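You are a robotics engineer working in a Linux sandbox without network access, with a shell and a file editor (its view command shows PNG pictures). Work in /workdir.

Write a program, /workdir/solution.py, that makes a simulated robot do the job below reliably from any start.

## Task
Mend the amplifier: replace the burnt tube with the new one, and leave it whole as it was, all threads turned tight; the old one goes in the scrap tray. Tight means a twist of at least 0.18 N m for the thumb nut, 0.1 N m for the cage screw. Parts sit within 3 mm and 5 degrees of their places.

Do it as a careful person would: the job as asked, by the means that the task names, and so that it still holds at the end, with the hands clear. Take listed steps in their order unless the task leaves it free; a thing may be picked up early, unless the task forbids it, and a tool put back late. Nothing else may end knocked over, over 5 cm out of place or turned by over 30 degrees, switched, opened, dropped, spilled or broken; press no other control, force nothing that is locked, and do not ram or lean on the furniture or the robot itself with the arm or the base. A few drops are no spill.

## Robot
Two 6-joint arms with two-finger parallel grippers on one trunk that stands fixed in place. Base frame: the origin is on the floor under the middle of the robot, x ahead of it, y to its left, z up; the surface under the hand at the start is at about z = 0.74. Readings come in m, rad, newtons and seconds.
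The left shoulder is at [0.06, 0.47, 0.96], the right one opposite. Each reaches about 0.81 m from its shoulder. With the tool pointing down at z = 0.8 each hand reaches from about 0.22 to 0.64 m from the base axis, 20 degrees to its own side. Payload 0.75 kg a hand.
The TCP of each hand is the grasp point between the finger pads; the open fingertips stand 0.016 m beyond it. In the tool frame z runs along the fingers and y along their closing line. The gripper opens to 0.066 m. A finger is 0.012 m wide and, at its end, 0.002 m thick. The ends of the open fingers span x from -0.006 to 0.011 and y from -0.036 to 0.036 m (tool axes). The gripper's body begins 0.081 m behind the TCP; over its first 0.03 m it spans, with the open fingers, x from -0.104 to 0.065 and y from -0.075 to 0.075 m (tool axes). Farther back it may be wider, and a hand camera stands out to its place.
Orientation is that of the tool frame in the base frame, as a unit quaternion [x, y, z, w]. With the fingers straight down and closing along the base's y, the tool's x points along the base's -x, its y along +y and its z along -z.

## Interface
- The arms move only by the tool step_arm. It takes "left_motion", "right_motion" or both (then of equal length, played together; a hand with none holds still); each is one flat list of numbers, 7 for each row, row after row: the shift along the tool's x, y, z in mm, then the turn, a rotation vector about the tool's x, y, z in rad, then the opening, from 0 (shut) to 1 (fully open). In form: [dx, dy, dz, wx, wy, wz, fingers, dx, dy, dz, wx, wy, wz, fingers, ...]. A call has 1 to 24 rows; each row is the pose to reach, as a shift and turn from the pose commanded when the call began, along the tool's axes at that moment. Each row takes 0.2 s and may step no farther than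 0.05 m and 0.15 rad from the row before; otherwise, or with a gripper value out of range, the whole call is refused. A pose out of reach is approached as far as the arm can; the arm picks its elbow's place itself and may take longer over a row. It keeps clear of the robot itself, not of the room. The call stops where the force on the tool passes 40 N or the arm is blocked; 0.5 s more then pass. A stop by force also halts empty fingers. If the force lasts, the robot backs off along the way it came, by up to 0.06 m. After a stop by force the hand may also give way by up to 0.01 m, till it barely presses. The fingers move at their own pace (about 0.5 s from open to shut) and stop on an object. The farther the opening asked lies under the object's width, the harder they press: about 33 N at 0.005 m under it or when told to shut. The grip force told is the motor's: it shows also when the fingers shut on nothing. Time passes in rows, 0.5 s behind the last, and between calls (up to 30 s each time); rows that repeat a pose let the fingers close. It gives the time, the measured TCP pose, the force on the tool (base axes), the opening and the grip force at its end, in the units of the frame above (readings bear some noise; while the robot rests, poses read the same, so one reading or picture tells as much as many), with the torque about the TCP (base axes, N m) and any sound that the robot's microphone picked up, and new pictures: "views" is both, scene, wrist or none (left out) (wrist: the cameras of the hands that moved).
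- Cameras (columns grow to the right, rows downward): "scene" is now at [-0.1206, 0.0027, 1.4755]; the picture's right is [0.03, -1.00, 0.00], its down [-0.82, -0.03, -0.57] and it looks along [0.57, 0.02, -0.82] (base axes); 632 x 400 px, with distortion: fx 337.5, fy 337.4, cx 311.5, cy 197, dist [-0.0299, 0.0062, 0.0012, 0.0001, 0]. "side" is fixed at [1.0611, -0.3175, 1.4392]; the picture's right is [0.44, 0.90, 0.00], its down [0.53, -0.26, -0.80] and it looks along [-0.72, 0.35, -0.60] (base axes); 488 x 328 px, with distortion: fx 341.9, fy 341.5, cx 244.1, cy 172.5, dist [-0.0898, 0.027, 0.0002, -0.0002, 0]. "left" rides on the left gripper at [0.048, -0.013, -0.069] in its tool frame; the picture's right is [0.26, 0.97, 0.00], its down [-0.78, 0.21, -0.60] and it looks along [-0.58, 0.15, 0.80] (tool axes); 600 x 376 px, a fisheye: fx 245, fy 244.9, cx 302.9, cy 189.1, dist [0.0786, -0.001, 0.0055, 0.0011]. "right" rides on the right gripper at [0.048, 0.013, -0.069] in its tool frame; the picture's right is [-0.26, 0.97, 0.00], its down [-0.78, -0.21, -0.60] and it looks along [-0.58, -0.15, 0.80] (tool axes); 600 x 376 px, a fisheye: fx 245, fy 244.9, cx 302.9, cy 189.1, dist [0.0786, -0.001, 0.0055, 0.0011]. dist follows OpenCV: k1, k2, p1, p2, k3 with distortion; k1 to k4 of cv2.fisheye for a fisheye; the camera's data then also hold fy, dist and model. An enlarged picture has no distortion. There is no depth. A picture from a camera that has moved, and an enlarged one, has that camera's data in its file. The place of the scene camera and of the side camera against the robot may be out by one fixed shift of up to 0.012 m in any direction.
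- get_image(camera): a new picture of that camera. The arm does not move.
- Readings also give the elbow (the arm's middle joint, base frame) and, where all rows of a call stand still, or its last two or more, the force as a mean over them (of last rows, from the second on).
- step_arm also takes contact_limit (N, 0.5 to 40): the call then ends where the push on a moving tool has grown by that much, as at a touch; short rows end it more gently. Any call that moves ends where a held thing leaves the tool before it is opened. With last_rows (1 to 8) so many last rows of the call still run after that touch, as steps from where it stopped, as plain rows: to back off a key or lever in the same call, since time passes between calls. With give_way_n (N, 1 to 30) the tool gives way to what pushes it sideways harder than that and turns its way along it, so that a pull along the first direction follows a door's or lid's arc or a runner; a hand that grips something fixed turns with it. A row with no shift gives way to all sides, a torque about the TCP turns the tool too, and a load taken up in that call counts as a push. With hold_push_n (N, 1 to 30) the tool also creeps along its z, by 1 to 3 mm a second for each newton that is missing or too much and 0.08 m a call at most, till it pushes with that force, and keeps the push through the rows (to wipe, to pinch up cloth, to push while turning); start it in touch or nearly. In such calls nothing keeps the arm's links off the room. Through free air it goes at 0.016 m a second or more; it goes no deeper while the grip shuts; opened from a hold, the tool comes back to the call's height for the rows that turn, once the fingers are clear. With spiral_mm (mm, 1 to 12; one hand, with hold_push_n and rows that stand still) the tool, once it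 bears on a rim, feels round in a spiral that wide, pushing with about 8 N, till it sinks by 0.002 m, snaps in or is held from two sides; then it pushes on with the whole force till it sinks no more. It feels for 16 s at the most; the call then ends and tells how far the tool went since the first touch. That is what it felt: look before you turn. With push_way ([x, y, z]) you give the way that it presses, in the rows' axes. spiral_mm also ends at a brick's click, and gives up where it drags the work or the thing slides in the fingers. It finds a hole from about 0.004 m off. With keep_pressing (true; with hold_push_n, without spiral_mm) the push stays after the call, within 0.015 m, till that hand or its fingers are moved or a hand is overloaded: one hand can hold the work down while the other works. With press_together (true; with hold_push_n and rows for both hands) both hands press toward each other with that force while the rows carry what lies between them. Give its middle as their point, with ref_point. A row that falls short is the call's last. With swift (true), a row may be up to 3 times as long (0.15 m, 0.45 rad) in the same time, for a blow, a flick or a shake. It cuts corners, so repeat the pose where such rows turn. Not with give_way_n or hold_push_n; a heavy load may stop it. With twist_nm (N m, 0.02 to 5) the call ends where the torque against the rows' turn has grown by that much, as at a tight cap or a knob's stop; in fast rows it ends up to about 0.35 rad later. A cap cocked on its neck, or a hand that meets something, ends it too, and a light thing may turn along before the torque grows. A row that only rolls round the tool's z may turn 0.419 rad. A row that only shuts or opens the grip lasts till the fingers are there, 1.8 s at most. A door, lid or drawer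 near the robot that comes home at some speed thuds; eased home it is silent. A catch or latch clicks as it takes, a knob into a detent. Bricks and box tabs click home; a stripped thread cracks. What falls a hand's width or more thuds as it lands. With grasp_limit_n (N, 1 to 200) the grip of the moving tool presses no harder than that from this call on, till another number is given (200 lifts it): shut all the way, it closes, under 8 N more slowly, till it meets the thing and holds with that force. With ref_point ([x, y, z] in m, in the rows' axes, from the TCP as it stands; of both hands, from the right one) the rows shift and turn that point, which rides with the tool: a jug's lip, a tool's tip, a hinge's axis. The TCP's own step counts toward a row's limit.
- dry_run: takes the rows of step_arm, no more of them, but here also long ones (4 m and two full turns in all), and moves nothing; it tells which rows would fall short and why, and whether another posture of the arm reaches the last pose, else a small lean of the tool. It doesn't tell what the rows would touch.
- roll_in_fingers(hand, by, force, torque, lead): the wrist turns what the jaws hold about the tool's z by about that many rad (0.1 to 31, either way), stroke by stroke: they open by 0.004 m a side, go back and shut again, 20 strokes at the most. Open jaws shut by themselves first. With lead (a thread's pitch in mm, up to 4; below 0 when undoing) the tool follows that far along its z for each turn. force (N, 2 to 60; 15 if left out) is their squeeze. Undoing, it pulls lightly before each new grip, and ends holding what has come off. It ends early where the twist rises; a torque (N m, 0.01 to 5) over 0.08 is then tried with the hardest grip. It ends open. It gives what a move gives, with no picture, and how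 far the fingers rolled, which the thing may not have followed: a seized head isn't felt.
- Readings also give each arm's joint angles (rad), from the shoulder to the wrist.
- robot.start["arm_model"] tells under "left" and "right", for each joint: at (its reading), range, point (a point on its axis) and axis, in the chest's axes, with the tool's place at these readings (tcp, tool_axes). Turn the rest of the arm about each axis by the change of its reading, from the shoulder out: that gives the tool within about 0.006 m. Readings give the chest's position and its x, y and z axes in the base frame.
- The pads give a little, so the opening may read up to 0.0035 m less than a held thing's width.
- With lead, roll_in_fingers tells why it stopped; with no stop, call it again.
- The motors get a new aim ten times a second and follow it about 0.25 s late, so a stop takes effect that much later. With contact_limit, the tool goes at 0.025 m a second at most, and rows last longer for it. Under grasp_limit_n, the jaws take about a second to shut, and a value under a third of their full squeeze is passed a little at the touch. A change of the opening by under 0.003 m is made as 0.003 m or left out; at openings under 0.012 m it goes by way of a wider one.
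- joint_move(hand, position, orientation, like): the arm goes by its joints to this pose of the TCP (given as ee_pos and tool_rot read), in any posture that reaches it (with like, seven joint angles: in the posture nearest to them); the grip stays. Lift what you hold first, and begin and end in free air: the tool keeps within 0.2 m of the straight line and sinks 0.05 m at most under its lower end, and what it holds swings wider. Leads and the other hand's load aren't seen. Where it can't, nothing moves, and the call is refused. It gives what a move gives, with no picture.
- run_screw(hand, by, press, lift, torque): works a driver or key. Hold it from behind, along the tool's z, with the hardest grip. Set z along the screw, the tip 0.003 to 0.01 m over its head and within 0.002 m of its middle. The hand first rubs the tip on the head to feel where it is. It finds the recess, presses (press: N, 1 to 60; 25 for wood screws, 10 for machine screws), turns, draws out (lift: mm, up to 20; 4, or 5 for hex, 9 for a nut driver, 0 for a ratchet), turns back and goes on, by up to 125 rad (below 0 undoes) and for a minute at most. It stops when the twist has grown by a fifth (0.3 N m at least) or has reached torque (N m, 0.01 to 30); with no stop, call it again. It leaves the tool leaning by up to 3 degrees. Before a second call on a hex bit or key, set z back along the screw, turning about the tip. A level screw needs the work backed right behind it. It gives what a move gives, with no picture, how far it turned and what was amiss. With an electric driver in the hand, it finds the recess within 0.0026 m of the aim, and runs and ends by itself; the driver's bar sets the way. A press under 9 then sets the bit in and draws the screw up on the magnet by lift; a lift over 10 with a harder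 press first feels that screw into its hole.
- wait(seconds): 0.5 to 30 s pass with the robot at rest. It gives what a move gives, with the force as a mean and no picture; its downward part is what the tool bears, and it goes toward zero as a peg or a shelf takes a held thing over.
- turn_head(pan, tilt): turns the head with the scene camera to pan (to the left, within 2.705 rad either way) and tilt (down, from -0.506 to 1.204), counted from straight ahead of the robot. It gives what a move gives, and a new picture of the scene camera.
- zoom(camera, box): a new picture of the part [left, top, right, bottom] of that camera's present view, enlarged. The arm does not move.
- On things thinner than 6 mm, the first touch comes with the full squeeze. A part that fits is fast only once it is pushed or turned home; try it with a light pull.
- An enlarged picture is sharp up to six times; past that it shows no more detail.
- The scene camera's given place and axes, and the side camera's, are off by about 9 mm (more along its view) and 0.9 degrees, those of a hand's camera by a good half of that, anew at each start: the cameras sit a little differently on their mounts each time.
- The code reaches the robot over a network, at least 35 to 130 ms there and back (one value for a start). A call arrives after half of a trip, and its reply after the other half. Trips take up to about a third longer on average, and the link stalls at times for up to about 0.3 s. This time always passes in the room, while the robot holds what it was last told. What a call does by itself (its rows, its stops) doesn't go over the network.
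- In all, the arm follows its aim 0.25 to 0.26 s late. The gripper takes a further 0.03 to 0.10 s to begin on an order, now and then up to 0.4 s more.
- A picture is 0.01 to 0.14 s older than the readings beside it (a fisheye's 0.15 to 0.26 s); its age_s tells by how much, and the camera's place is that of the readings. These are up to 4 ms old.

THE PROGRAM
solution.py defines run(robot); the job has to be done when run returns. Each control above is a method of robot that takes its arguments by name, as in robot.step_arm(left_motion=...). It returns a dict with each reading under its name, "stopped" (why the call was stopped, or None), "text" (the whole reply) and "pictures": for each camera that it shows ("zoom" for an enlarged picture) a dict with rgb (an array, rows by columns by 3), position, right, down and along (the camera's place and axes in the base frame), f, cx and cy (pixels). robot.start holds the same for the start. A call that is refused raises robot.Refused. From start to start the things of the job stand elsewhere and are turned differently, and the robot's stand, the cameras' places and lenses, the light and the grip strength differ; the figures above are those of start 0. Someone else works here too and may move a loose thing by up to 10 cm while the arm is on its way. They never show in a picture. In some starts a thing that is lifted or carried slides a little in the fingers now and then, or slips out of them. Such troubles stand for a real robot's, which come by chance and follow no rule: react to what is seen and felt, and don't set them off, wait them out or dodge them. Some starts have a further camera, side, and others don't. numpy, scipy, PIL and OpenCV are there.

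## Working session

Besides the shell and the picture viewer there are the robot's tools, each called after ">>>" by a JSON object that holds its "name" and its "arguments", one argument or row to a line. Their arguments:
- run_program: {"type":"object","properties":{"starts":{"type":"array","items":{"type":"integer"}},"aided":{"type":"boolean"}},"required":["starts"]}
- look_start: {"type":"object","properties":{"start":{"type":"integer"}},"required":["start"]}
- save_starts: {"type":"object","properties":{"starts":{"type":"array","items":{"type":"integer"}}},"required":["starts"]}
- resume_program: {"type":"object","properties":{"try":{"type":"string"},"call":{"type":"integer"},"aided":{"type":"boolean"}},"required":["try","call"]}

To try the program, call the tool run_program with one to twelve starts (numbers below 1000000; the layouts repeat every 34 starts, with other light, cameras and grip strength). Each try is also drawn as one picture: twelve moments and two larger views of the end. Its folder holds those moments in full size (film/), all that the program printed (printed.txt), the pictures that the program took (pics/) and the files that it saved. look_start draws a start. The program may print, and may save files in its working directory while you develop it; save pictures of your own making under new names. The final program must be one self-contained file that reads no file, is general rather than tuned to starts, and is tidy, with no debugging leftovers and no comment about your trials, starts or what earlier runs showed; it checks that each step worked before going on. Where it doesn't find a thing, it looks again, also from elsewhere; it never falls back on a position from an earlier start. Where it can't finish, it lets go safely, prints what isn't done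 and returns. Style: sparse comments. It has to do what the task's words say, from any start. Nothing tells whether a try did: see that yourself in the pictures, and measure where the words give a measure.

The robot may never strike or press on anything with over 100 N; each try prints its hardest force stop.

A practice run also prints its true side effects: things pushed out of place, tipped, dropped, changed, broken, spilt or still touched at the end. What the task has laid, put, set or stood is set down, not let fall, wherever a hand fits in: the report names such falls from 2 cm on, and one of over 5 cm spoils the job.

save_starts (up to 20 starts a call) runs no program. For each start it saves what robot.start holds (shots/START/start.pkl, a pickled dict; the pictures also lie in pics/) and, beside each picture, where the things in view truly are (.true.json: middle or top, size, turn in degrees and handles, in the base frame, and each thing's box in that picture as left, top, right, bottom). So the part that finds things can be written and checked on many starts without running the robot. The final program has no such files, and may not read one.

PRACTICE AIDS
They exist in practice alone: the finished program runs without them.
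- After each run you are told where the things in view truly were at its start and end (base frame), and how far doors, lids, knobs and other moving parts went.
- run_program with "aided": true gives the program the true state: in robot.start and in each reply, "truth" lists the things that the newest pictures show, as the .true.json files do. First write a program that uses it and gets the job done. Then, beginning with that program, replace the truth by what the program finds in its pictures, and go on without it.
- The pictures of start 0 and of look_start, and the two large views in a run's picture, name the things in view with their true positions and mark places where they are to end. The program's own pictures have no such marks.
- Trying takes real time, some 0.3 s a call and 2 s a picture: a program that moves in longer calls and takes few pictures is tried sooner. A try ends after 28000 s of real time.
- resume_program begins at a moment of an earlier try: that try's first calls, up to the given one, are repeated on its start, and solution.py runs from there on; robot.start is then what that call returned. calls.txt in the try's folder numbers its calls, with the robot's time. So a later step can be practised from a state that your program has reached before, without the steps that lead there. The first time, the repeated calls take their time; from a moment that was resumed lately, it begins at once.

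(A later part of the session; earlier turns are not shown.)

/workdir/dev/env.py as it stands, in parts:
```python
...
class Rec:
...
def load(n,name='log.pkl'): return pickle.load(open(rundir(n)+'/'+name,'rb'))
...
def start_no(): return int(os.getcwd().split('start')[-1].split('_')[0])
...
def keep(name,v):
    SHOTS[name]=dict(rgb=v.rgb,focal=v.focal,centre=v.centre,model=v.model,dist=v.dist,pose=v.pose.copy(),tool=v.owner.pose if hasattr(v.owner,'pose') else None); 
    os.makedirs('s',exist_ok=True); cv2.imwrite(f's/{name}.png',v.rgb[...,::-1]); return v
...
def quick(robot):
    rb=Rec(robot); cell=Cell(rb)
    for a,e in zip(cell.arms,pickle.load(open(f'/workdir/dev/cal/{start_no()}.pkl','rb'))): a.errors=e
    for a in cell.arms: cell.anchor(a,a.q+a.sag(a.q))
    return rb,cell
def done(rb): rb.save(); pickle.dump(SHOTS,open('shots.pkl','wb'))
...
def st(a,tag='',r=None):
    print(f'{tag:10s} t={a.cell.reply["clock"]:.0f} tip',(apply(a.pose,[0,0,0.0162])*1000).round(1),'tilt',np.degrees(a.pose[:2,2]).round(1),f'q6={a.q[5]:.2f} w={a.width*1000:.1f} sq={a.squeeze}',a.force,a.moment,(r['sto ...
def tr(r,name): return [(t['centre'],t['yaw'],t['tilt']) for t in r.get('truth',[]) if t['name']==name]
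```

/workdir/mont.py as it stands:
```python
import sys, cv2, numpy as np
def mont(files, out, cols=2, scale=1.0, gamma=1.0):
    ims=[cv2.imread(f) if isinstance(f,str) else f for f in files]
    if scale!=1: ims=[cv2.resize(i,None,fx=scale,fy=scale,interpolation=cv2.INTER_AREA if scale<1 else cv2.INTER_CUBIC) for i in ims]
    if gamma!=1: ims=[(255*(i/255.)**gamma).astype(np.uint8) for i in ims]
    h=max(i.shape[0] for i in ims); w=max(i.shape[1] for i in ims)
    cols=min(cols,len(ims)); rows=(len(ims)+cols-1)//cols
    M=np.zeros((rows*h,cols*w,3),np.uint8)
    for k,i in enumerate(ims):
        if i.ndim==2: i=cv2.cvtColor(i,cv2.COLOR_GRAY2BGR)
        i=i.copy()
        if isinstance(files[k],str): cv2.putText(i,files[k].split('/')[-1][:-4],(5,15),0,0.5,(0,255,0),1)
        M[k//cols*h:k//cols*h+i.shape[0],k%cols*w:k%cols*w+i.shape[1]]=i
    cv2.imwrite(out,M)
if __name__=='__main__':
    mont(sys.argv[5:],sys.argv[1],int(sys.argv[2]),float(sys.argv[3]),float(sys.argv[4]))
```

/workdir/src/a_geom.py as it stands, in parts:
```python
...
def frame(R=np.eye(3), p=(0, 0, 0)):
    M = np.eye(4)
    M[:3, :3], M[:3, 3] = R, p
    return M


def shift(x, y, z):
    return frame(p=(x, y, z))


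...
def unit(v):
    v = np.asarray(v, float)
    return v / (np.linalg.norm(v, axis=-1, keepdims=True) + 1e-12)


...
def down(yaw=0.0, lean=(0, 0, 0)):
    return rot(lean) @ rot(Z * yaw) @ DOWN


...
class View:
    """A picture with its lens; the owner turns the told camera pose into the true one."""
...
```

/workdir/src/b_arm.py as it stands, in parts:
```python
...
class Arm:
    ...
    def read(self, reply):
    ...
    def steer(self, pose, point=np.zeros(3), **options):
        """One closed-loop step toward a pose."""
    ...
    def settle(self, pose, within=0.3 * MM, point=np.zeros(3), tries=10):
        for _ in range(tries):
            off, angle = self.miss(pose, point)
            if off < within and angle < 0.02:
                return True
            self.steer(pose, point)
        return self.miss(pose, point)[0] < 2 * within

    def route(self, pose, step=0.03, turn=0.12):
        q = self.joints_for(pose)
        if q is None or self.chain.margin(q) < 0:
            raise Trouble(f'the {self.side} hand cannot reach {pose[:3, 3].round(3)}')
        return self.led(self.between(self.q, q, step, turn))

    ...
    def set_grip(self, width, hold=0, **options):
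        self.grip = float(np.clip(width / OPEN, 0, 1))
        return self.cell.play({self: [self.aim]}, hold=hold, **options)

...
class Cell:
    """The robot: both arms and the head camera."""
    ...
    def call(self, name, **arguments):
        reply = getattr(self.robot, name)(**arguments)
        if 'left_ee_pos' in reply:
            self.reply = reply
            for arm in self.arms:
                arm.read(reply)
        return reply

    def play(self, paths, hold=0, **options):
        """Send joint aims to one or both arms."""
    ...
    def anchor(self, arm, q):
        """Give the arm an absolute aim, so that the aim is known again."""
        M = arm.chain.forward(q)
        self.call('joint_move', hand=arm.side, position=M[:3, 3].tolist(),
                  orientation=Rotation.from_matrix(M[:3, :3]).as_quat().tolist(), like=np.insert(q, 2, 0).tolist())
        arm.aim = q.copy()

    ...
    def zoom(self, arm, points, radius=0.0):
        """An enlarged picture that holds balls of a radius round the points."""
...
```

```bash
cd /workdir; cat src/c_calib.py; cat dev/env.py; cat solution.py
```

```text
# ---------------------------------------------------------------- self-calibration

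# Left-hand poses (x, y, z, yaw, lean about x, lean about y); the right hand mirrors them.
CALIBRATION_POSES = [
    (0.43, 0.17, 1.07, 0.7, -0.3, 0.3), (0.27, 0.37, 1.09, 0.5, -0.7, -0.3), (0.45, 0.22, 1.10, 0.4, -0.6, 0.4),
    (0.27, 0.19, 1.06, -0.2, 0.2, -0.4), (0.34, 0.30, 1.06, -0.5, 0.0, 0.0), (0.23, 0.19, 1.09, -0.7, 0.2, -0.6),
    (0.43, 0.17, 1.07, -1.3, -0.4, 0.4), (0.47, 0.42, 1.07, -1.5, -0.5, -0.1), (0.46, 0.21, 1.16, -1.6, 0.3, -0.6),
    (0.46, 0.22, 1.07, -1.8, -0.6, 0.4), (0.22, 0.26, 1.10, -2.0, -0.6, -0.6), (0.25, 0.19, 1.12, -2.3, 0.2, -0.6),
    (0.23, 0.40, 1.08, -2.4, 0.1, -0.6), (0.46, 0.33, 1.07, -2.6, -0.4, 0.4)]
ERROR_SPREAD = np.array([0.05] * 6 + [0.006] * 3 + [0.008] * 3)


def own_parts(views):
    """Mask of what stays put in a hand camera: the fingers and the dark rim."""
    stack = np.stack([v.grey / v.grey.mean() for v in views])
    still = (np.percentile(stack, 80, axis=0) < 0.85).astype(np.uint8)
    return cv2.dilate(cv2.morphologyEx(still, cv2.MORPH_OPEN, np.ones((3, 3))), np.ones((9, 9)))


def features(view, mask):
    big = cv2.resize(view.grey, None, fx=2, fy=2, interpolation=cv2.INTER_CUBIC)
    big = np.clip(big * 200 / np.percentile(big, 97), 0, 255).astype(np.uint8)
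    sift = cv2.SIFT_create(1500, contrastThreshold=0.015, enable_precise_upscale=True)
    spots, marks = sift.detectAndCompute(big, 255 * (1 - cv2.resize(mask, None, fx=2, fy=2)))
    if marks is None:
        return np.zeros((0, 3)), np.zeros((0, 128), np.float32)
    uv = (np.array([s.pt for s in spots]) - 0.5) / 2
    return view.bearings(uv), np.sqrt(marks / marks.sum(1, keepdims=True))


def pair_up(views, found):
    """Bearings of the same spots in pairs of views."""
    pairs = []
    for i, (rays_a, marks_a) in enumerate(found):
        for j, (rays_b, marks_b) in enumerate(found[:i]):
            if min(len(rays_a), len(rays_b)) < 20 or norm(views[i].eye - views[j].eye) < 0.04:
                continue
            likeness = marks_a @ marks_b.T
            best = likeness.argmax(1)
            top = np.partition(likeness, -2, axis=1)
            keep = (1 - top[:, -1] < 0.6 * (1 - top[:, -2])) & (likeness.argmax(0)[best] == np.arange(len(best)))
            a, b = rays_a[keep], rays_b[best[keep]]
            pairs += [np.c_[np.full(len(a), i), np.full(len(a), j), a, b]]
    pairs = np.concatenate(pairs)
    return pairs[:, 0].astype(int), pairs[:, 1].astype(int), pairs[:, 2:5], pairs[:, 5:]


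def fit_errors(arms, views, pairs):
    """Joint and camera-mount errors that make matched rays meet."""
    i, j, a, b = pairs

    def misses(errors):
        for arm, e in zip(arms, errors.reshape(2, 12)):
            arm.errors = e.copy()
        poses = np.array([v.owner.camera_pose(v) for v in views])
        da = np.einsum('nij,nj->ni', poses[i, :3, :3], a)
        db = np.einsum('nij,nj->ni', poses[j, :3, :3], b)
        base = unit(poses[j, :3, 3] - poses[i, :3, 3])
        na, nb = np.cross(base, da), np.cross(base, db)
        parallax = ((da - db) * base).sum(1)
        return (na * db).sum(1) / np.sqrt((na * na).sum(1) + (nb * nb).sum(1) + 1e-4), parallax

    errors, prior = np.zeros(24), np.tile(ERROR_SPREAD, 2) ** -2.0
    for scale in np.r_[np.geomspace(0.06, 0.002, 16), [0.002] * 4]:
        J = np.stack([misses(errors + 1e-5 * e)[0] for e in np.eye(24)], 1)
        miss, parallax = misses(errors)
        J = (J - miss[:, None]) / 1e-5
        weight = (parallax > -2 * scale) / (1 + (miss / scale) ** 2) ** 2 / scale ** 2 / 20
        H = J.T @ (J * weight[:, None]) + np.diag(prior)
        errors -= np.linalg.solve(H, J.T @ (weight * miss) + prior * errors)
    good = np.abs(misses(errors)[0]) < 0.003
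    for view in views:
        view.update()
    return good, np.sqrt(np.diag(np.linalg.inv(H)))
import glob as _g, pickle, sys, time, os
for _f in sorted(_g.glob('/workdir/src/[a-y]_*.py')): exec(compile(open(_f).read(),_f,'exec'))
np.set_printoptions(precision=4,suppress=True,linewidth=170)
class Rec:
    def __init__(s,robot):
        s.robot=robot; s.log=[('start',{},robot.start)]; s.Refused=robot.Refused; s.start=robot.start
    def __getattr__(s,name):
        def f(**kw):
            r=getattr(s.robot,name)(**kw); s.log.append((name,kw,r)); return r
        return f
    def save(s,fn='log.pkl'): pickle.dump(s.log,open(fn,'wb'))
def rundir(n): return _g.glob(f'/workdir/runs/{n:03d}_*')[0]
def load(n,name='log.pkl'): return pickle.load(open(rundir(n)+'/'+name,'rb'))
def truth(start):
    import json; out={}
    for f in _g.glob(f'/workdir/shots/{start%34}/pics/*.true.json'):
        for t in json.load(open(f))['things']:
            n=t['name']
            if n=='tube' and t['tilt']>10: n='new tube'
            out[n]=t
    return out
def start_no(): return int(os.getcwd().split('start')[-1].split('_')[0])
SHOTS={}
def keep(name,v):
    SHOTS[name]=dict(rgb=v.rgb,focal=v.focal,centre=v.centre,model=v.model,dist=v.dist,pose=v.pose.copy(),tool=v.owner.pose if hasattr(v.owner,'pose') else None); 
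    os.makedirs('s',exist_ok=True); cv2.imwrite(f's/{name}.png',v.rgb[...,::-1]); return v
def shot(d):
    p=dict(rgb=d['rgb'],f=d['focal'][0],fy=d['focal'][1],cx=d['centre'][0],cy=d['centre'][1],model=d['model'],dist=d['dist'],right=d['pose'][:3,0],down=d['pose'][:3,1],along=d['pose'][:3,2],position=d['pose'][:3,3])
    v=View(p); v.tool=d['tool']; return v
def shots(n): return {k:shot(d) for k,d in load(n,'shots.pkl').items()}
def quick(robot):
    rb=Rec(robot); cell=Cell(rb)
    for a,e in zip(cell.arms,pickle.load(open(f'/workdir/dev/cal/{start_no()}.pkl','rb'))): a.errors=e
    for a in cell.arms: cell.anchor(a,a.q+a.sag(a.q))
    return rb,cell
def done(rb): rb.save(); pickle.dump(SHOTS,open('shots.pkl','wb'))
def aim_at(arm,point,eye_dir,dist,roll=0):
    """tool pose with the camera looking at point from direction eye_dir, gripper body as high as possible"""
    z=-unit(eye_dir); best=None
    for a in np.arange(0,6.28,0.1):
        x=unit(np.cross(z,Z+1e-3*X)); x=rot(z*a)@x; C=frame(np.c_[x,np.cross(z,x),z],np.array(point)-z*dist); M=C@inv(arm.mount); m=arm.chain.margin(arm.joints_for(M))
        if m>0.05 and (best is None or M[2,3]>best[0]): best=(M[2,3],M)
    return best[1]
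def ortho(v,M,xr,yr,px=600,grid=None,gamma=0.7,label=''):
    """view on the xy-plane of frame M; ranges in mm; x to the right, y down"""
    s=px/max(xr[1]-xr[0],yr[1]-yr[0]); xs=xr[0]+np.arange(int((xr[1]-xr[0])*s))/s; ys=yr[0]+np.arange(int((yr[1]-yr[0])*s))/s
    P=np.stack([*np.meshgrid(xs,ys),np.zeros((len(ys),len(xs)))],-1)*MM
    uv=v.project(apply(M,P)).astype(np.float32); im=cv2.remap(v.rgb[...,::-1].copy(),uv,None,cv2.INTER_CUBIC); im=(255*(im/255.)**gamma).astype(np.uint8)
    if grid:
        o=im.copy()
        for x in np.arange(np.ceil(xr[0]/grid)*grid,xr[1],grid): i=int(round((x-xr[0])*s)); cv2.line(o,(i,0),(i,9999),(0,255,0),1); cv2.putText(im,f'{x:g}',(i+2,10),0,0.35,(0,255,255),1); cv2.putText(o,f'{x:g}',(i+2,10),0,0.35,(0,255,255),1)
        for y in np.arange(np.ceil(yr[0]/grid)*grid,yr[1],grid): i=int(round((y-yr[0])*s)); cv2.line(o,(0,i),(9999,i),(0,255,0),1); cv2.putText(im,f'{y:g}',(2,i-2),0,0.35,(0,255,255),1); cv2.putText(o,f'{y:g}',(2,i-2),0,0.35,(0,255,255),1)
        im=cv2.addWeighted(im,0.72,o,0.28,0)
    cv2.putText(im,label,(30,im.shape[0]-8),0,0.5,(255,255,0),1)
    return im
sys.path.insert(0,'/workdir')
from mont import mont
def plane(p,x,y): return frame(np.c_[x,y,np.cross(x,y)],p)
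def crop(v,c,r=40,px=480,gamma=0.6):
    im=v.rgb[...,::-1] if hasattr(v,'rgb') else v; s=px/(2*r)
    xs=c[0]-r+np.arange(px)/s; ys=c[1]-r+np.arange(px)/s
    o=cv2.remap(im.copy(),np.stack(np.meshgrid(xs,ys),-1).astype(np.float32),None,cv2.INTER_CUBIC); o=(255*(o/255.)**gamma).astype(np.uint8); g=10 if r<=60 else 50
    for x in np.arange(np.ceil(xs[0]/g)*g,xs[-1],g):
        i=int(round((x-xs[0])*s)); cv2.putText(o,f'{x:g}',(i+1,10),0,0.35,(0,255,255),1)
        for y in np.arange(np.ceil(ys[0]/g)*g,ys[-1],g):
            j=int(round((y-ys[0])*s)); cv2.circle(o,(i,j),1,(0,255,0),-1); cv2.putText(o,f'{y:g}',(0,j-1),0,0.35,(0,255,255),1)
    return o
def scene_zoom(cell,point,radius,name,cam='scene'):
    lens=View(cell.robot.start['pictures'][cam]); uv=lens.project(np.array(point)+radius*np.vstack([lens.pose[:3,:2].T,-lens.pose[:3,:2].T]))
    r=cell.call('zoom',camera=cam,box=[int(v) for v in (*uv.min(0),*uv.max(0))]); return keep(name,View(r['pictures']['zoom']))
def extra(r):
    return ' | '.join(l for l in r['text'].split('\n') if not l.startswith(('clock','left_','right_','chest','head','left joints','right joints')))
def st(a,tag='',r=None):
    print(f'{tag:10s} t={a.cell.reply["clock"]:.0f} tip',(apply(a.pose,[0,0,0.0162])*1000).round(1),'tilt',np.degrees(a.pose[:2,2]).round(1),f'q6={a.q[5]:.2f} w={a.width*1000:.1f} sq={a.squeeze}',a.force,a.moment,(r['stopped'] or '') if r else '',extra(r) if r else '')
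def tr(r,name): return [(t['centre'],t['yaw'],t['tilt']) for t in r.get('truth',[]) if t['name']==name]
exec(open('/workdir/dev/env.py').read())
def run(robot):
    rb,cell=quick(robot); L,R=cell.arms
    try:
        S=np.array([0.408,0.2182,0.9205]); P=np.array([0.0005,0.0007,0.0162])
        at=lambda h,yaw=0: frame(down(yaw),S+Z*h)@shift(*-P)
        L.grip=0.02/OPEN
        cell.play({L:L.route(at(0.04)),R:R.route(frame(down(0.5),[0.3,-0.2,1.05]))})
        L.go(at(0.008)); L.settle(at(0.008),0.5*MM,P); st(L,'above'); keep('a',cell.zoom(L,S,0.02))
        for h in (0.004,0.002,0.0005,0.0,-0.0005,-0.001):
            L.steer(at(h),P); st(L,f'h{h}')
        keep('b',cell.zoom(L,S,0.02))
        r=L.set_grip(0,hold=3); st(L,'shut',r); keep('c',cell.zoom(L,S,0.02))
        for i in range(4):
            r=cell.call('roll_in_fingers',hand='left',by=-6.28,force=40,lead=-0.8); st(L,'roll',r)
            r=cell.call('zoom',camera='left',box=[240,90,360,210]); keep(f'd{i}',View(r['pictures']['zoom'])); print(tr(r,'cage screw'))
    finally: done(rb)
```

View /workdir/start0/pics/000_scene.png

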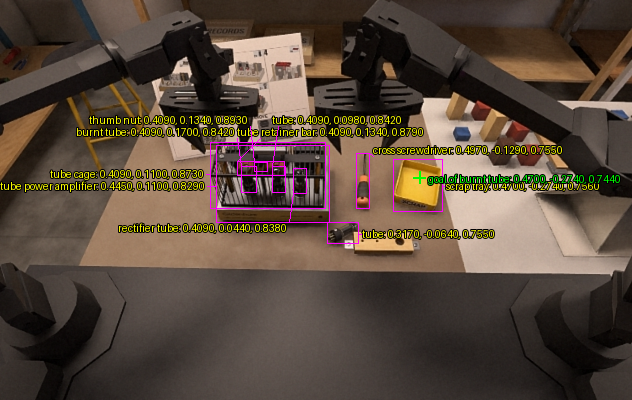

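```bash
cd /workdir; ls runs; ls runs/006_start0/s; ls v | head -80; cat mont.py; cat runs/009_start0/printed.txt | cut -c1-400; cat shots/0/pics/*scene*.true.json | head -c 5000
```

```text
003_start0
004_start0
005_start0
005_start1
005_start4
006_start0
007_start1
008_start1
009_start0
block.png
fing0.png
fing20.png
fing66.png
full0.png
full1.png
full2.png
full3.png
full4.png
mid0.png
mid1.png
mid2.png
mid3.png
mid4.png
screw0.png
screw1.png
screw2.png
side0.png
side1.png
side2.png
tube0.png
tube1.png
tube2.png
a.png
b.png
c.png
l0.png
sc0.png
sc12.png
sc18.png
sc24.png
sc30.png
sc6.png
import sys, cv2, numpy as np
def mont(files, out, cols=2, scale=1.0, gamma=1.0):
    ims=[cv2.imread(f) if isinstance(f,str) else f for f in files]
    if scale!=1: ims=[cv2.resize(i,None,fx=scale,fy=scale,interpolation=cv2.INTER_AREA if scale<1 else cv2.INTER_CUBIC) for i in ims]
    if gamma!=1: ims=[(255*(i/255.)**gamma).astype(np.uint8) for i in ims]
    h=max(i.shape[0] for i in ims); w=max(i.shape[1] for i in ims)
    cols=min(cols,len(ims)); rows=(len(ims)+cols-1)//cols
    M=np.zeros((rows*h,cols*w,3),np.uint8)
    for k,i in enumerate(ims):
        if i.ndim==2: i=cv2.cvtColor(i,cv2.COLOR_GRAY2BGR)
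        i=i.copy()
        if isinstance(files[k],str): cv2.putText(i,files[k].split('/')[-1][:-4],(5,15),0,0.5,(0,255,0),1)
        M[k//cols*h:k//cols*h+i.shape[0],k%cols*w:k%cols*w+i.shape[1]]=i
    cv2.imwrite(out,M)
if __name__=='__main__':
    mont(sys.argv[5:],sys.argv[1],int(sys.argv[2]),float(sys.argv[3]),float(sys.argv[4]))
above      t=8 tip [408.5 217.3 928.9] tilt [-0.   0.1] q6=0.63 w=20.0 sq=0.0 [ 2.9 -2.6  2.5] [0.1  0.32 0.07]  
h0.004     t=8 tip [409.5 217.6 925.4] tilt [ 0.4 -0.2] q6=0.63 w=20.0 sq=0.0 [ 4.5 -4.1  4.3] [ 0.32  0.19 -0.01]  
h0.002     t=9 tip [408.2 218.2 921.7] tilt [ 0.3 -0.2] q6=0.63 w=20.0 sq=0.0 [ 5.5 -2.8  4.4] [ 0.27  0.19 -0.03]  
h0.0005    t=10 tip [408.2 218.2 921.5] tilt [ 0.3 -0.2] q6=0.63 w=20.0 sq=0.0 [ 5.4 -2.5  3.6] [ 0.24  0.21 -0.04]  
h0.0       t=11 tip [409.1 217.3 920.1] tilt [ 0.7 -0.5] q6=0.63 w=20.0 sq=0.3 [ 5.3 -2.2  6.2] [ 0.23  0.24 -0.05]  
h-0.0005   t=11 tip [409.1 217.3 920. ] tilt [ 0.7 -0.5] q6=0.63 w=20.0 sq=0.1 [12.2 -7.2  7.2] [0.01 0.17 0.03]  
h-0.001    t=12 tip [409.1 217.3 920.1] tilt [ 0.7 -0.5] q6=0.63 w=20.0 sq=0.1 [10.4 -6.4  6.4] [ 0.13  0.31 -0.01]  
shut       t=14 tip [408.9 217.8 919.9] tilt [ 0.7 -0.4] q6=0.63 w=9.6 sq=33.2 [ 9.1 -5.   5.4] [ 0.14  0.27 -0.02]  
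roll       t=56 tip [407.3 218.5 922.2] tilt [-0.5 -1.4] q6=3.06 w=8.8 sq=33.1 [-3.5  0.3 -0.5] [-0.08 -0.25  0.01] the arm has no room for the strokes fingers rolled: -2.147 | strokes: 5 | stopped: the arm has no room for the strokes
[([0.409, 0.218, 0.916], 30.0, 0), ([0.409, 0.002, 0.916], -90.0, 0)]
roll       t=82 tip [406.4 219.1 921.3] tilt [-0.8 -1.5] q6=3.06 w=8.8 sq=32.8 [-1.7 -2.1  1. ] [ 0.15 -0.17 -0.03] the arm has no room for the strokes fingers rolled: -0.716 | strokes: 3 | stopped: the arm has no room for the strokes
[([0.409, 0.218, 0.916], 74.0, 0), ([0.409, 0.002, 0.916], -90.0, 0)]
roll       t=153 tip [407.4 217.6 923.5] tilt [-1.1 -2.2] q6=2.59 w=16.0 sq=0.1 [ 5.  -3.5  2.9] [0.28 0.17 0.  ]  fingers rolled: -3.595 | strokes: 7
[([0.408, 0.218, 0.917], -92.0, 0), ([0.409, 0.002, 0.916], -90.0, 0)]
roll       t=222 tip [407.4 218.2 923.7] tilt [-1.  -1.4] q6=3.00 w=36.0 sq=0.2 [ 1.9 -0.3  1.3] [-0.1  -0.02  0.04]  fingers rolled: -4.433 | strokes: 6
[([0.408, 0.218, 0.918], 150.0, 0), ([0.409, 0.002, 0.916], -90.0, 0)]
{"time_s": 0.0, "things": [{"name": "tube retainer bar", "centre": [0.409, 0.134, 0.879], "size": [0.106, 0.038, 0.012], "yaw": -90.0, "tilt": 0, "foot_top_z": [0.873, 0.885], "box": [237, 161, 284, 175]}, {"name": "tube cage", "centre": [0.409, 0.11, 0.873], "size": [0.252, 0.102, 0.154], "yaw": -90.0, "tilt": 0, "foot_top_z": [0.796, 0.95], "box": [210, 142, 325, 208]}, {"name": "rectifier tube", "centre": [0.409, 0.044, 0.838], "size": [0.033, 0.033, 0.078], "yaw": -90.0, "tilt": 0, "foot_top_z": [0.799, 0.877], "box": [293, 168, 306, 193]}, {"name": "tube", "centre": [0.409, 0.098, 0.842], "size": [0.033, 0.033, 0.086], "yaw": -90.0, "tilt": 0, "foot_top_z": [0.799, 0.885], "box": [272, 166, 285, 192]}, {"name": "tube", "centre":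 [0.317, -0.064, 0.755], "size": [0.033, 0.033, 0.086], "yaw": 11.0, "tilt": 94, "foot_top_z": [0.733, 0.778], "box": [327, 222, 358, 243]}, {"name": "thumb nut", "centre": [0.409, 0.134, 0.893], "size": [0.026, 0.026, 0.016], "yaw": -90.0, "tilt": 0, "foot_top_z": [0.885, 0.901], "box": [254, 162, 267, 171]}, {"name": "cage screw", "centre": [0.409, 0.218, 0.916], "size": [0.011, 0.011, 0.016], "yaw": -90.0, "tilt": 0, "foot_top_z": [0.908, 0.924]}, {"name": "cage screw", "centre": [0.409, 0.002, 0.916], "size": [0.011, 0.011, 0.016], "yaw": -90.0, "tilt": 0, "foot_top_z": [0.908, 0.924]}, {"name": "burnt tube", "centre": [0.409, 0.17, 0.842], "size": [0.033, 0.033, 0.086], "yaw": -90.0, "tilt": 0, "foot_top_z": [0.799, 0.885], "box": [241, 166, 256, 192]}, {"name": "scrap", "top": [0.47, -0.274, 0.744], "size": [0.104, 0.134], "yaw": -108.0}, {"name": "tube power amplifier", "centre": [0.445, 0.11, 0.829], "size": [0.28, 0.19, 0.178], "yaw": -90.0, "tilt": 0, "foot_top_z": [0.74, 0.918], "box": [216, 145, 329, 222]}, {"name": "cross screwdriver", "centre": [0.497, -0.129, 0.755], "size": [0.204, 0.034, 0.031], "yaw": -6.0, "tilt": 0, "foot_top_z": [0.74, 0.771], "handles": [[0.441, -0.123, 0.755]], "box": [356, 153, 369, 208]}, {"name": "scrap tray", "centre": [0.47, -0.274, 0.756], "size": [0.11, 0.14, 0.032], "yaw": -108.0, "tilt": 0, "foot_top_z": [0.74, 0.772], "box": [393, 159, 442, 211]}]}
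```

```bash
cd /workdir; python mont.py v/a.png 3 0.8 0.7 runs/006_start0/s/{screw0,screw1,mid0,mid2,side0,side1,tube0,tube1,block}.png
```

```text
(no output)
```

View /workdir/v/a.png

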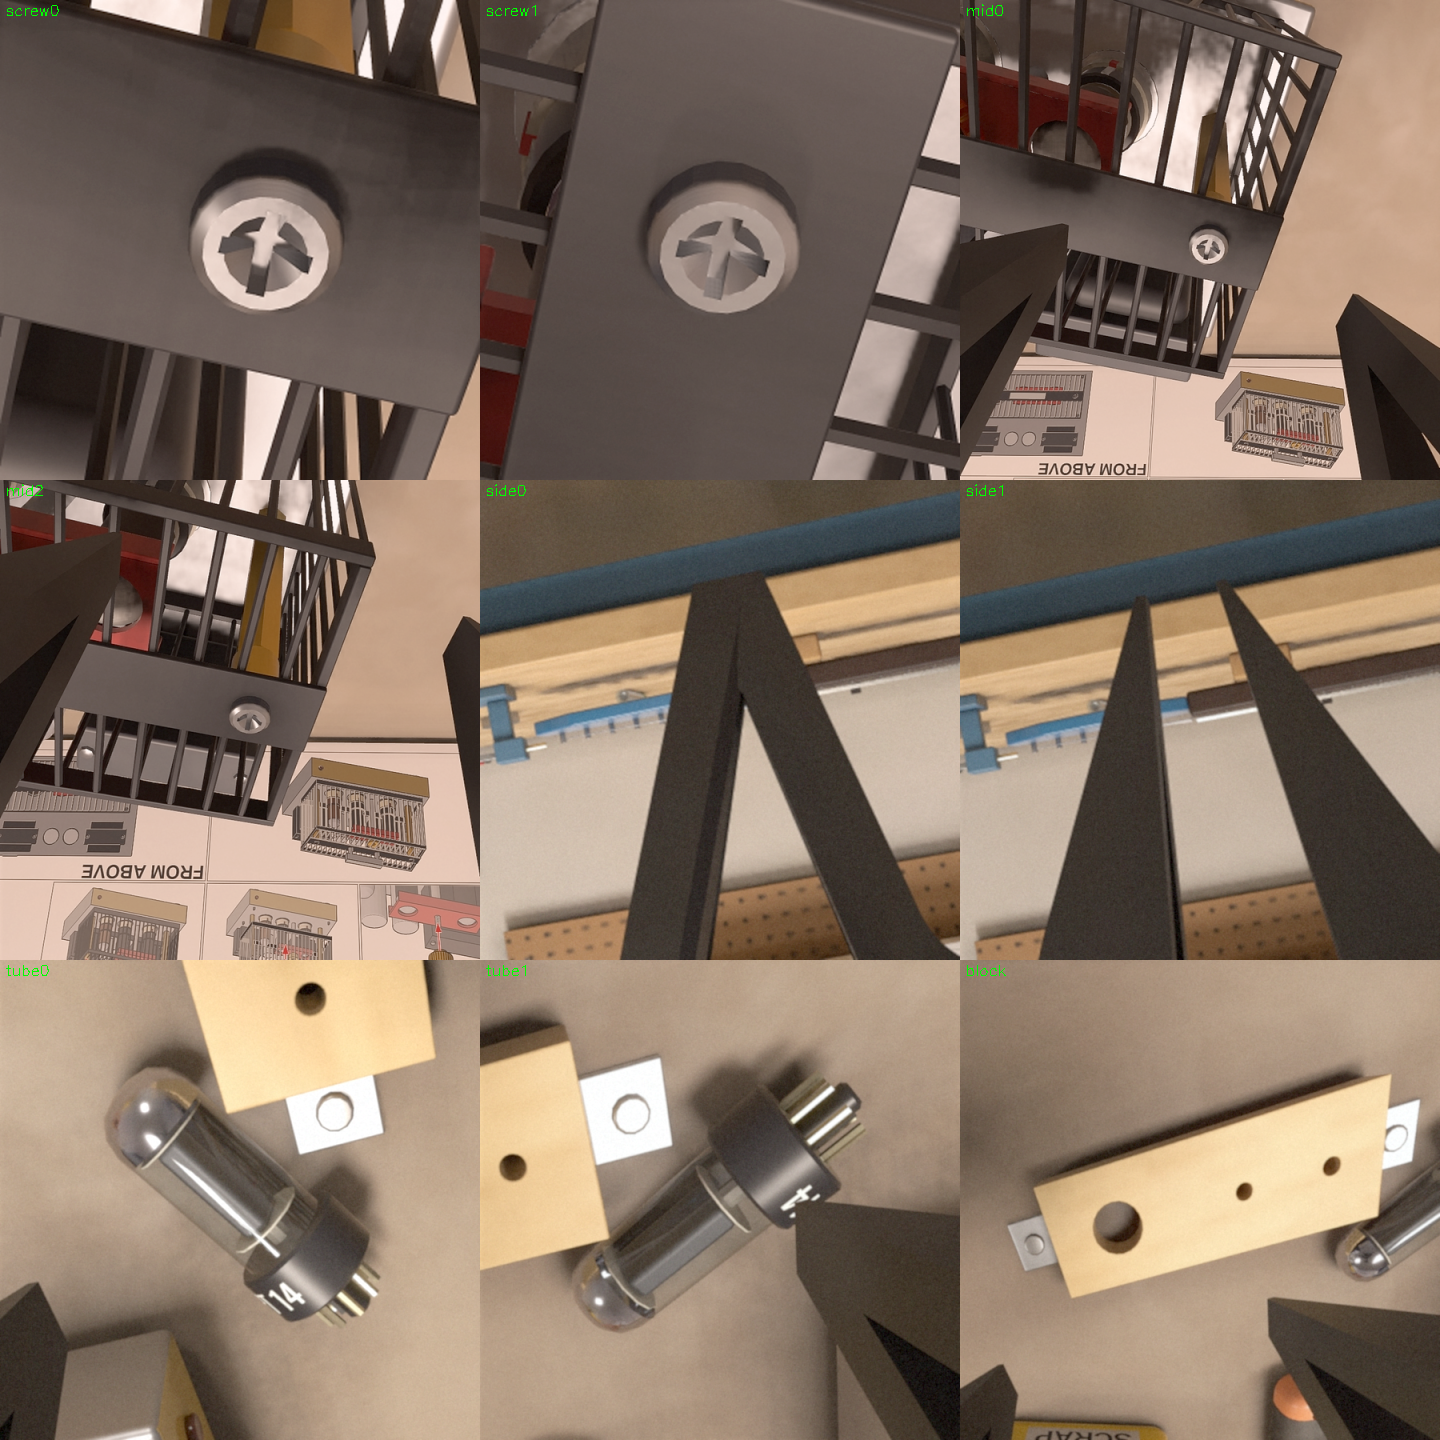

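```bash
cd /workdir; cat > solution.py <<'EOF'
exec(open('/workdir/dev/env.py').read())
def roll(arm,q6,**o):
    a=arm.aim.copy(); n=int(np.ceil(abs(q6-a[5])/0.4)); path=[np.r_[a[:5],t] for t in np.linspace(a[5],q6,max(n,1)+1)[1:]]
    return arm.cell.play({arm:path},**o)
def run(robot):
    rb,cell=quick(robot); L,R=cell.arms
    try:
        S=np.array([0.4085,0.2180,0.9205]); P=np.array([0.0,0.0,0.0162])
        def at(h):
            M=L.pose; x=unit(M[:3,0]*[1,1,0]); return frame(np.c_[x,np.cross(-Z,x),-Z],S+Z*h)@shift(*-P)
        L.grip=0.02/OPEN
        cell.play({L:L.route(frame(down(0),S+Z*0.05)),R:R.route(frame(down(0.5),[0.3,-0.2,1.05]))})
        roll(L,-2.8)
        L.go(at(0.008)); L.settle(at(0.008),0.5*MM,P); st(L,'above'); keep('a',cell.zoom(L,S,0.02))
        for h in (0.004,0.002,0.0005,0.0):
            L.steer(at(h),P); st(L,f'h{h}')
        for i in range(18):
            r=L.set_grip(0,hold=1); st(L,'shut',r)
            r=roll(L,2.8); st(L,'turned',r); print(i,tr(r,'cage screw'))
            if i%3==0 or i>11:
                r=cell.call('zoom',camera='left',box=[240,90,360,210]); keep(f'd{i:02d}',View(r['pictures']['zoom'])); print(tr(r,'cage screw'))
            L.set_grip(0.02); r=roll(L,-2.8); st(L,'back',r)
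            L.settle(at(0.0005),0.7*MM,P,4)
    finally: done(rb)
EOF
```

```text
(no output)
```

>>> {"name": "run_program", "arguments": {
  "starts": [0],
  "aided": true
}}

```text
start 0: the program ran to its end; ended at 218 s after 152 calls; force stops 0; side effects: none; picture: runs/010_start0/film.png
truly, at the start (base frame, m): tube retainer bar middle [0.409, 0.134, 0.879], turned -90.0 degrees; tube cage middle [0.409, 0.11, 0.873], turned -90.0 degrees; rectifier tube middle [0.409, 0.044, 0.838], turned -90.0 degrees; tube middle [0.409, 0.098, 0.842], turned -90.0 degrees; tube middle [0.317, -0.064, 0.755], turned 11.0 degrees; thumb nut middle [0.409, 0.134, 0.893], turned -90.0 degrees; cage screw middle [0.409, 0.218, 0.916], turned -90.0 degrees; cage screw middle [0.409, 0.002, 0.916], turned -90.0 degrees; burnt tube middle [0.409, 0.17, 0.842], turned -90.0 degrees; scrap top [0.47, -0.274, 0.744], turned -108.0 degrees; tube power amplifier middle [0.445, 0.11, 0.829], turned -90.0 degrees; cross screwdriver middle [0.497, -0.129, 0.755], turned -6.0 degrees; scrap tray middle [0.47, -0.274, 0.756], turned -108.0 degrees
truly, at the end (base frame, m): tube retainer bar middle [0.409, 0.134, 0.879], turned -90.0 degrees; tube cage middle [0.409, 0.11, 0.873], turned -90.0 degrees; rectifier tube middle [0.409, 0.044, 0.838], turned -90.0 degrees; tube middle [0.409, 0.098, 0.842], turned -90.0 degrees; tube middle [0.317, -0.064, 0.755], turned 11.0 degrees; thumb nut middle [0.409, 0.134, 0.893], turned -90.0 degrees; cage screw middle [0.409, 0.218, 0.922], turned -111.0 degrees; cage screw middle [0.409, 0.002, 0.916], turned -90.0 degrees; burnt tube middle [0.409, 0.17, 0.842], turned -90.0 degrees; scrap top [0.47,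 -0.274, 0.744], turned -108.0 degrees; tube power amplifier middle [0.445, 0.11, 0.829], turned -90.0 degrees; leaflet middle [0.702, 0.244, 0.873], turned -76.0 degrees; scrap tray middle [0.47, -0.274, 0.756], turned -108.0 degrees; cross screwdriver middle [0.497, -0.129, 0.755], turned -6.0 degrees
 0.02]  
shut       t=163 tip [409.  217.8 921. ] tilt [ 0.5 -0.4] q6=-2.79 w=9.6 sq=33.0 [-3.6  2.7 -0.1] [ 0.13  0.17 -0.05]  
turned     t=167 tip [408.7 217.2 921.3] tilt [ 0.6 -0.3] q6=2.79 w=9.6 sq=33.1 [-4.8  2.2  1.4] [ 0.3   0.29 -0.03]  
13 [([0.409, 0.218, 0.922], 54.0, 1), ([0.409, 0.002, 0.916], -90.0, 0)]
[([0.409, 0.218, 0.922], 54.0, 1), ([0.409, 0.002, 0.916], -90.0, 0)]
back       t=171 tip [410.3 217.9 922.1] tilt [ 0.7 -0.4] q6=-2.79 w=20.4 sq=0.2 [-3.3  2.5  0.1] [0.01 0.15 0.02]  
shut       t=175 tip [409.  217.7 921.2] tilt [ 0.6 -0.2] q6=-2.79 w=9.6 sq=33.1 [-7.   4.4  0.1] [ 0.1   0.02 -0.03]  
turned     t=179 tip [408.7 217.3 921.7] tilt [ 0.4 -0.3] q6=2.78 w=9.6 sq=32.7 [-2.6 -0.2  2.4] [0.17 0.35 0.01]  
14 [([0.409, 0.218, 0.923], 14.0, 0), ([0.409, 0.002, 0.916], -90.0, 0)]
[([0.409, 0.218, 0.923], 15.0, 0), ([0.409, 0.002, 0.916], -90.0, 0)]
back       t=183 tip [410.6 217.5 922.5] tilt [ 0.7 -0.5] q6=-2.80 w=19.6 sq=0.1 [-7.2  4.3 -2.6] [-0.13 -0.13  0.03]  
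shut       t=186 tip [408.  218.2 921.1] tilt [ 0.3 -0.1] q6=-2.80 w=9.6 sq=32.6 [-2.9  3.3 -0.5] [-0.2  -0.26 -0.02]  
turned     t=189 tip [407.5 217.8 921.1] tilt [ 0.2 -0.2] q6=2.78 w=9.6 sq=32.9 [-0.7 -0.2  0.5] [-0.04  0.03 -0.01]  
15 [([0.409, 0.218, 0.922], -25.0, 0), ([0.409, 0.002, 0.916], -90.0, 0)]
[([0.409, 0.218, 0.922], -25.0, 0), ([0.409, 0.002, 0.916], -90.0, 0)]
back       t=193 tip [407.1 218.1 920.9] tilt [ 0.1 -0.2] q6=-2.79 w=19.6 sq=0.0 [ 1.3 -1.8  2.1] [ 0.17  0.19 -0.02]  
shut       t=198 tip [408.1 218.3 921.6] tilt [0.3 0. ] q6=-2.79 w=9.6 sq=32.6 [-6.9  5.3 -0.6] [-0.27 -0.19 -0.03]  
turned     t=201 tip [408.  218.1 922.3] tilt [0.3 0.1] q6=2.79 w=9.6 sq=32.8 [-5.6  4.4  0.3] [0.01 0.25 0.04]  
16 [([0.409, 0.218, 0.923], -72.0, 2), ([0.409, 0.002, 0.916], -90.0, 0)]
[([0.409, 0.218, 0.923], -71.0, 2), ([0.409, 0.002, 0.916], -90.0, 0)]
back       t=205 tip [408.9 218.6 922.9] tilt [0.4 0.1] q6=-2.79 w=19.6 sq=0.0 [0.  0.7 0.2] [0.15 0.25 0.03]  
shut       t=209 tip [408.5 218.1 920.6] tilt [ 0.3 -0.3] q6=-2.79 w=9.6 sq=33.4 [ 2.4 -2.6  1.2] [-0.02 -0.17 -0.07]  
turned     t=212 tip [408.3 217.7 920.6] tilt [ 0.3 -0.4] q6=2.79 w=9.6 sq=33.0 [ 5.  -5.8  4.7] [0.13 0.33 0.04]  
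17 [([0.409, 0.218, 0.922], -111.0, 0), ([0.409, 0.002, 0.916], -90.0, 0)]
[([0.409, 0.218, 0.922], -111.0, 0), ([0.409, 0.002, 0.916], -90.0, 0)]
back       t=217 tip [408.8 219.6 919.7] tilt [ 0.3 -0.1] q6=-2.79 w=19.6 sq=0.1 [ 2.7 -2.7  2. ] [0.09 0.31 0.05]
```

```bash
cd /workdir; grep -E '^[0-9]+ \[|^turned' runs/010_start0/printed.txt | cut -c1-150; python mont.py v/a.png 4 0.6 0.7 runs/010_start0/s/d{00,03,06,09,12,14,16,17}.png
```

```text
turned     t=22 tip [408.4 217.2 920.5] tilt [ 1.  -0.9] q6=2.79 w=9.6 sq=33.1 [ 3.8 -4.9  6.9] [ 0.34  0.22 -0.05]  
0 [([0.409, 0.218, 0.917], -131.0, 0), ([0.409, 0.002, 0.916], -90.0, 0)]
turned     t=33 tip [408.4 217.1 922.3] tilt [ 0.7 -0.4] q6=2.79 w=8.8 sq=32.8 [ 6.4 -4.2  9.4] [0.18 0.29 0.03]  
1 [([0.409, 0.218, 0.918], -171.0, 0), ([0.409, 0.002, 0.916], -90.0, 0)]
turned     t=45 tip [408.  217.7 921.6] tilt [ 0.4 -0.4] q6=2.79 w=9.6 sq=33.1 [-6.9  2.7  0.5] [ 0.07  0.04 -0.04]  
2 [([0.409, 0.218, 0.919], 147.0, 0), ([0.409, 0.002, 0.916], -90.0, 0)]
turned     t=54 tip [407.8 217.7 921.4] tilt [ 0.4 -0.4] q6=2.79 w=9.6 sq=33.0 [-1.   1.2 -0.3] [-0.02  0.01 -0.02]  
3 [([0.409, 0.218, 0.92], 105.0, 0), ([0.409, 0.002, 0.916], -90.0, 0)]
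turned     t=65 tip [408.1 217.7 921.6] tilt [ 0.5 -0.3] q6=2.78 w=9.6 sq=32.8 [-10.1   5.8  -0.2] [-0.01 -0.26 -0.07]  
4 [([0.409, 0.218, 0.92], 62.0, 0), ([0.409, 0.002, 0.916], -90.0, 0)]
turned     t=76 tip [408.7 216.6 922.1] tilt [ 0.6 -0.6] q6=2.79 w=9.6 sq=33.0 [-2.5  0.9 -0.3] [0.2  0.25 0.02]  
5 [([0.409, 0.218, 0.921], 19.0, 0), ([0.409, 0.002, 0.916], -90.0, 0)]
turned     t=88 tip [408.2 217.7 922. ] tilt [ 0.4 -0.3] q6=2.78 w=9.6 sq=32.9 [-5.3  4.2  0.4] [ 0.07  0.05 -0.01]  
6 [([0.409, 0.218, 0.922], -23.0, 1), ([0.409, 0.002, 0.916], -90.0, 0)]
turned     t=98 tip [408.  218.  921.3] tilt [ 0.5 -0.4] q6=2.78 w=9.6 sq=32.8 [-1.7 -0.7  1.7] [-0.05 -0.2  -0.04]  
7 [([0.409, 0.218, 0.922], -64.0, 1), ([0.409, 0.002, 0.916], -90.0, 0)]
turned     t=110 tip [407.1 218.2 921.1] tilt [ 0.1 -0.4] q6=2.79 w=9.6 sq=33.1 [-2.7  1.5  1.1] [-0.03 -0.2  -0.06]  
8 [([0.409, 0.218, 0.922], -104.0, 0), ([0.409, 0.002, 0.916], -90.0, 0)]
turned     t=122 tip [407.8 218.3 921. ] tilt [ 0.3 -0.2] q6=2.80 w=9.6 sq=33.3 [ 2.8 -2.   2.9] [ 0.05  0.03 -0.04]  
9 [([0.409, 0.218, 0.922], -147.0, 1), ([0.409, 0.002, 0.916], -90.0, 0)]
turned     t=133 tip [409.1 216.4 921.8] tilt [ 0.7 -0.4] q6=2.78 w=9.6 sq=33.1 [-8.8  6.   0.5] [-0.12 -0.17 -0.05]  
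10 [([0.409, 0.218, 0.923], 171.0, 0), ([0.409, 0.002, 0.916], -90.0, 0)]
turned     t=145 tip [408.1 216.9 922.3] tilt [ 0.4 -0.4] q6=2.79 w=9.6 sq=33.2 [-9.2  6.2  1.1] [-0.2  -0.14  0.03]  
11 [([0.409, 0.218, 0.923], 134.0, 0), ([0.409, 0.002, 0.916], -90.0, 0)]
turned     t=155 tip [407.9 218.2 920.7] tilt [ 0.4 -0.2] q6=2.79 w=9.6 sq=33.1 [ 6.6 -5.3  4.2] [0.12 0.33 0.03]  
12 [([0.409, 0.218, 0.922], 94.0, 0), ([0.409, 0.002, 0.916], -90.0, 0)]
turned     t=167 tip [408.7 217.2 921.3] tilt [ 0.6 -0.3] q6=2.79 w=9.6 sq=33.1 [-4.8  2.2  1.4] [ 0.3   0.29 -0.03]  
13 [([0.409, 0.218, 0.922], 54.0, 1), ([0.409, 0.002, 0.916], -90.0, 0)]
turned     t=179 tip [408.7 217.3 921.7] tilt [ 0.4 -0.3] q6=2.78 w=9.6 sq=32.7 [-2.6 -0.2  2.4] [0.17 0.35 0.01]  
14 [([0.409, 0.218, 0.923], 14.0, 0), ([0.409, 0.002, 0.916], -90.0, 0)]
turned     t=189 tip [407.5 217.8 921.1] tilt [ 0.2 -0.2] q6=2.78 w=9.6 sq=32.9 [-0.7 -0.2  0.5] [-0.04  0.03 -0.01]  
15 [([0.409, 0.218, 0.922], -25.0, 0), ([0.409, 0.002, 0.916], -90.0, 0)]
turned     t=201 tip [408.  218.1 922.3] tilt [0.3 0.1] q6=2.79 w=9.6 sq=32.8 [-5.6  4.4  0.3] [0.01 0.25 0.04]  
16 [([0.409, 0.218, 0.923], -72.0, 2), ([0.409, 0.002, 0.916], -90.0, 0)]
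turned     t=212 tip [408.3 217.7 920.6] tilt [ 0.3 -0.4] q6=2.79 w=9.6 sq=33.0 [ 5.  -5.8  4.7] [0.13 0.33 0.04]  
17 [([0.409, 0.218, 0.922], -111.0, 0), ([0.409, 0.002, 0.916], -90.0, 0)]
```

View /workdir/v/a.png

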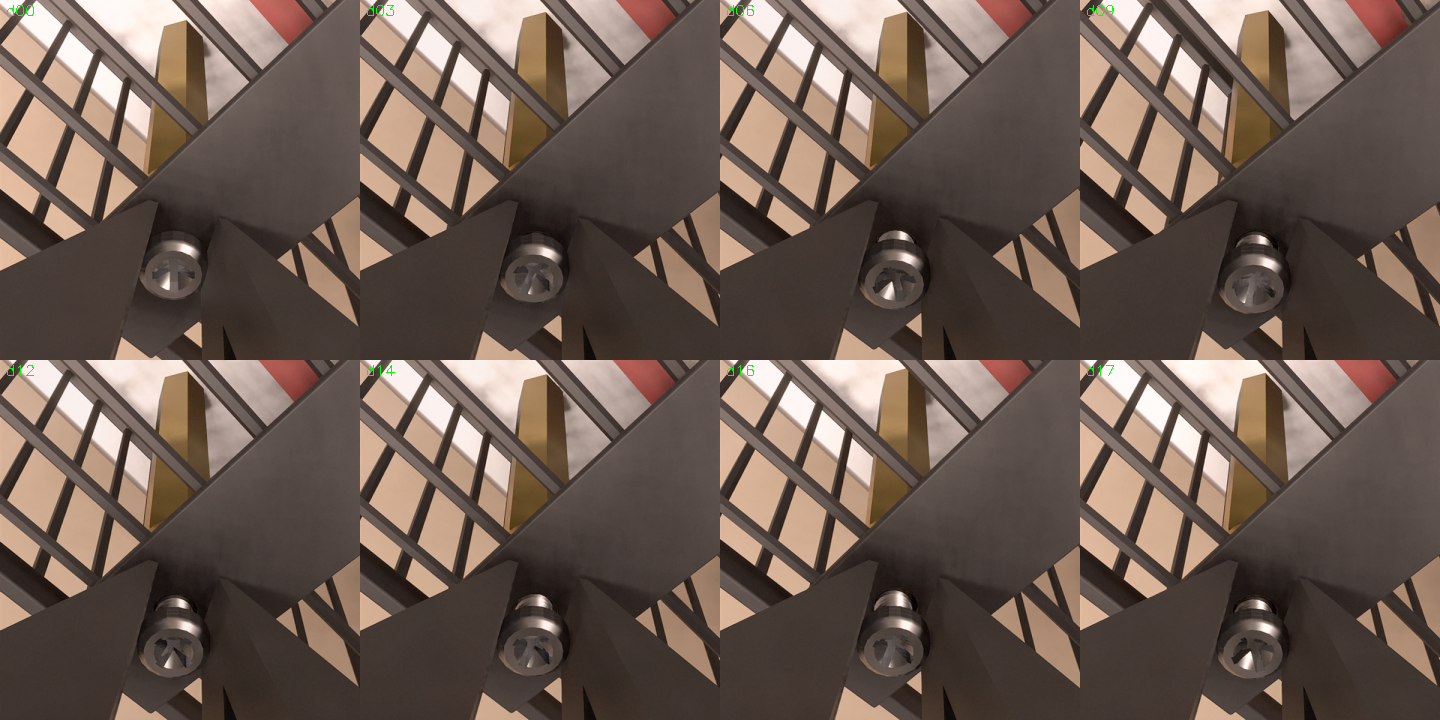

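```bash
cd /workdir; tail -3 runs/010_start0/calls.txt | cut -c1-200; python - <<'EOF'
s=open('dev/env.py').read()
s=s.replace('''def quick(robot):
    rb=Rec(robot); cell=Cell(rb)
    for a,e in zip(cell.arms,pickle.load(open(f'/workdir/dev/cal/{start_no()}.pkl','rb'))): a.errors=e
    for a in cell.arms: cell.anchor(a,a.q+a.sag(a.q))
    return rb,cell
''','''def quick(robot,n=None,anchor=True):
    n=start_no() if n is None else n
    rb=Rec(robot); now=robot.start; resumed=now['clock']>0
    if resumed: rb.start=pickle.load(open(f'/workdir/shots/{n}/start.pkl','rb'))
    cell=Cell(rb); cell.reply=now
    for a,e in zip(cell.arms,pickle.load(open(f'/workdir/dev/cal/{n}.pkl','rb'))): a.errors=e; a.read(now); a.grip=min(1,a.width/OPEN) if a.squeeze<3 else 0
    for a in cell.arms:
        a.aim=a.q+a.sag(a.q)
        if anchor: cell.anchor(a,a.aim)
    return rb,cell
def roll(arm,q6,step=0.4,**o):
    a=arm.aim.copy(); n=int(np.ceil(abs(q6-a[5])/step)); path=[np.r_[a[:5],t] for t in np.linspace(a[5],q6,max(n,1)+1)[1:]]
    return arm.cell.play({arm:path},**o)
''')
open('dev/env.py','w').write(s)
EOF
cat > solution.py <<'EOF'
exec(open('/workdir/dev/env.py').read())
def run(robot):
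    print(os.getcwd(), list(robot.start))
    rb,cell=quick(robot,0); L,R=cell.arms
    try:
        S=np.array([0.4085,0.2180,0.9205]); P=np.array([0.0,0.0,0.0162])
        def at(h):
            M=L.pose; x=unit(M[:3,0]*[1,1,0]); return frame(np.c_[x,np.cross(-Z,x),-Z],S+Z*h)@shift(*-P)
        L.grip=0.02/OPEN
        for i in range(8):
            r=roll(L,2.8); L.settle(at(0.0003),0.7*MM,P,4)
            r=L.set_grip(0,hold=1); st(L,'shut',r)
            if i<5: r=roll(L,-2.8); st(L,'turned',r); print(i,tr(r,'cage screw'))
            else:
                for q in np.arange(2.8,-2.81,-0.4)[1:]:
                    r=roll(L,q); st(L,'t',r); print('   lag',round(L.aim[5]-L.q[5],4),tr(r,'cage screw')[0])
                    if abs(L.moment[2])>0.1: break
                if abs(L.moment[2])>0.1:
                    for k in range(8):
                        r=roll(L,L.aim[5]-0.03,hold=2); st(L,'tt',r); print('   lag',round(L.aim[5]-L.q[5],4),tr(r,'cage screw')[0])
                    r=roll(L,L.aim[5]-0.4,hold=2); st(L,'tt',r); print('   lag',round(L.aim[5]-L.q[5],4),tr(r,'cage screw')[0])
                    break
            L.set_grip(0.02)
    finally: done(rb)
EOF
```

```text
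150 216.8 s step_arm
151 217.6 s step_arm
152 218.3 s step_arm
```

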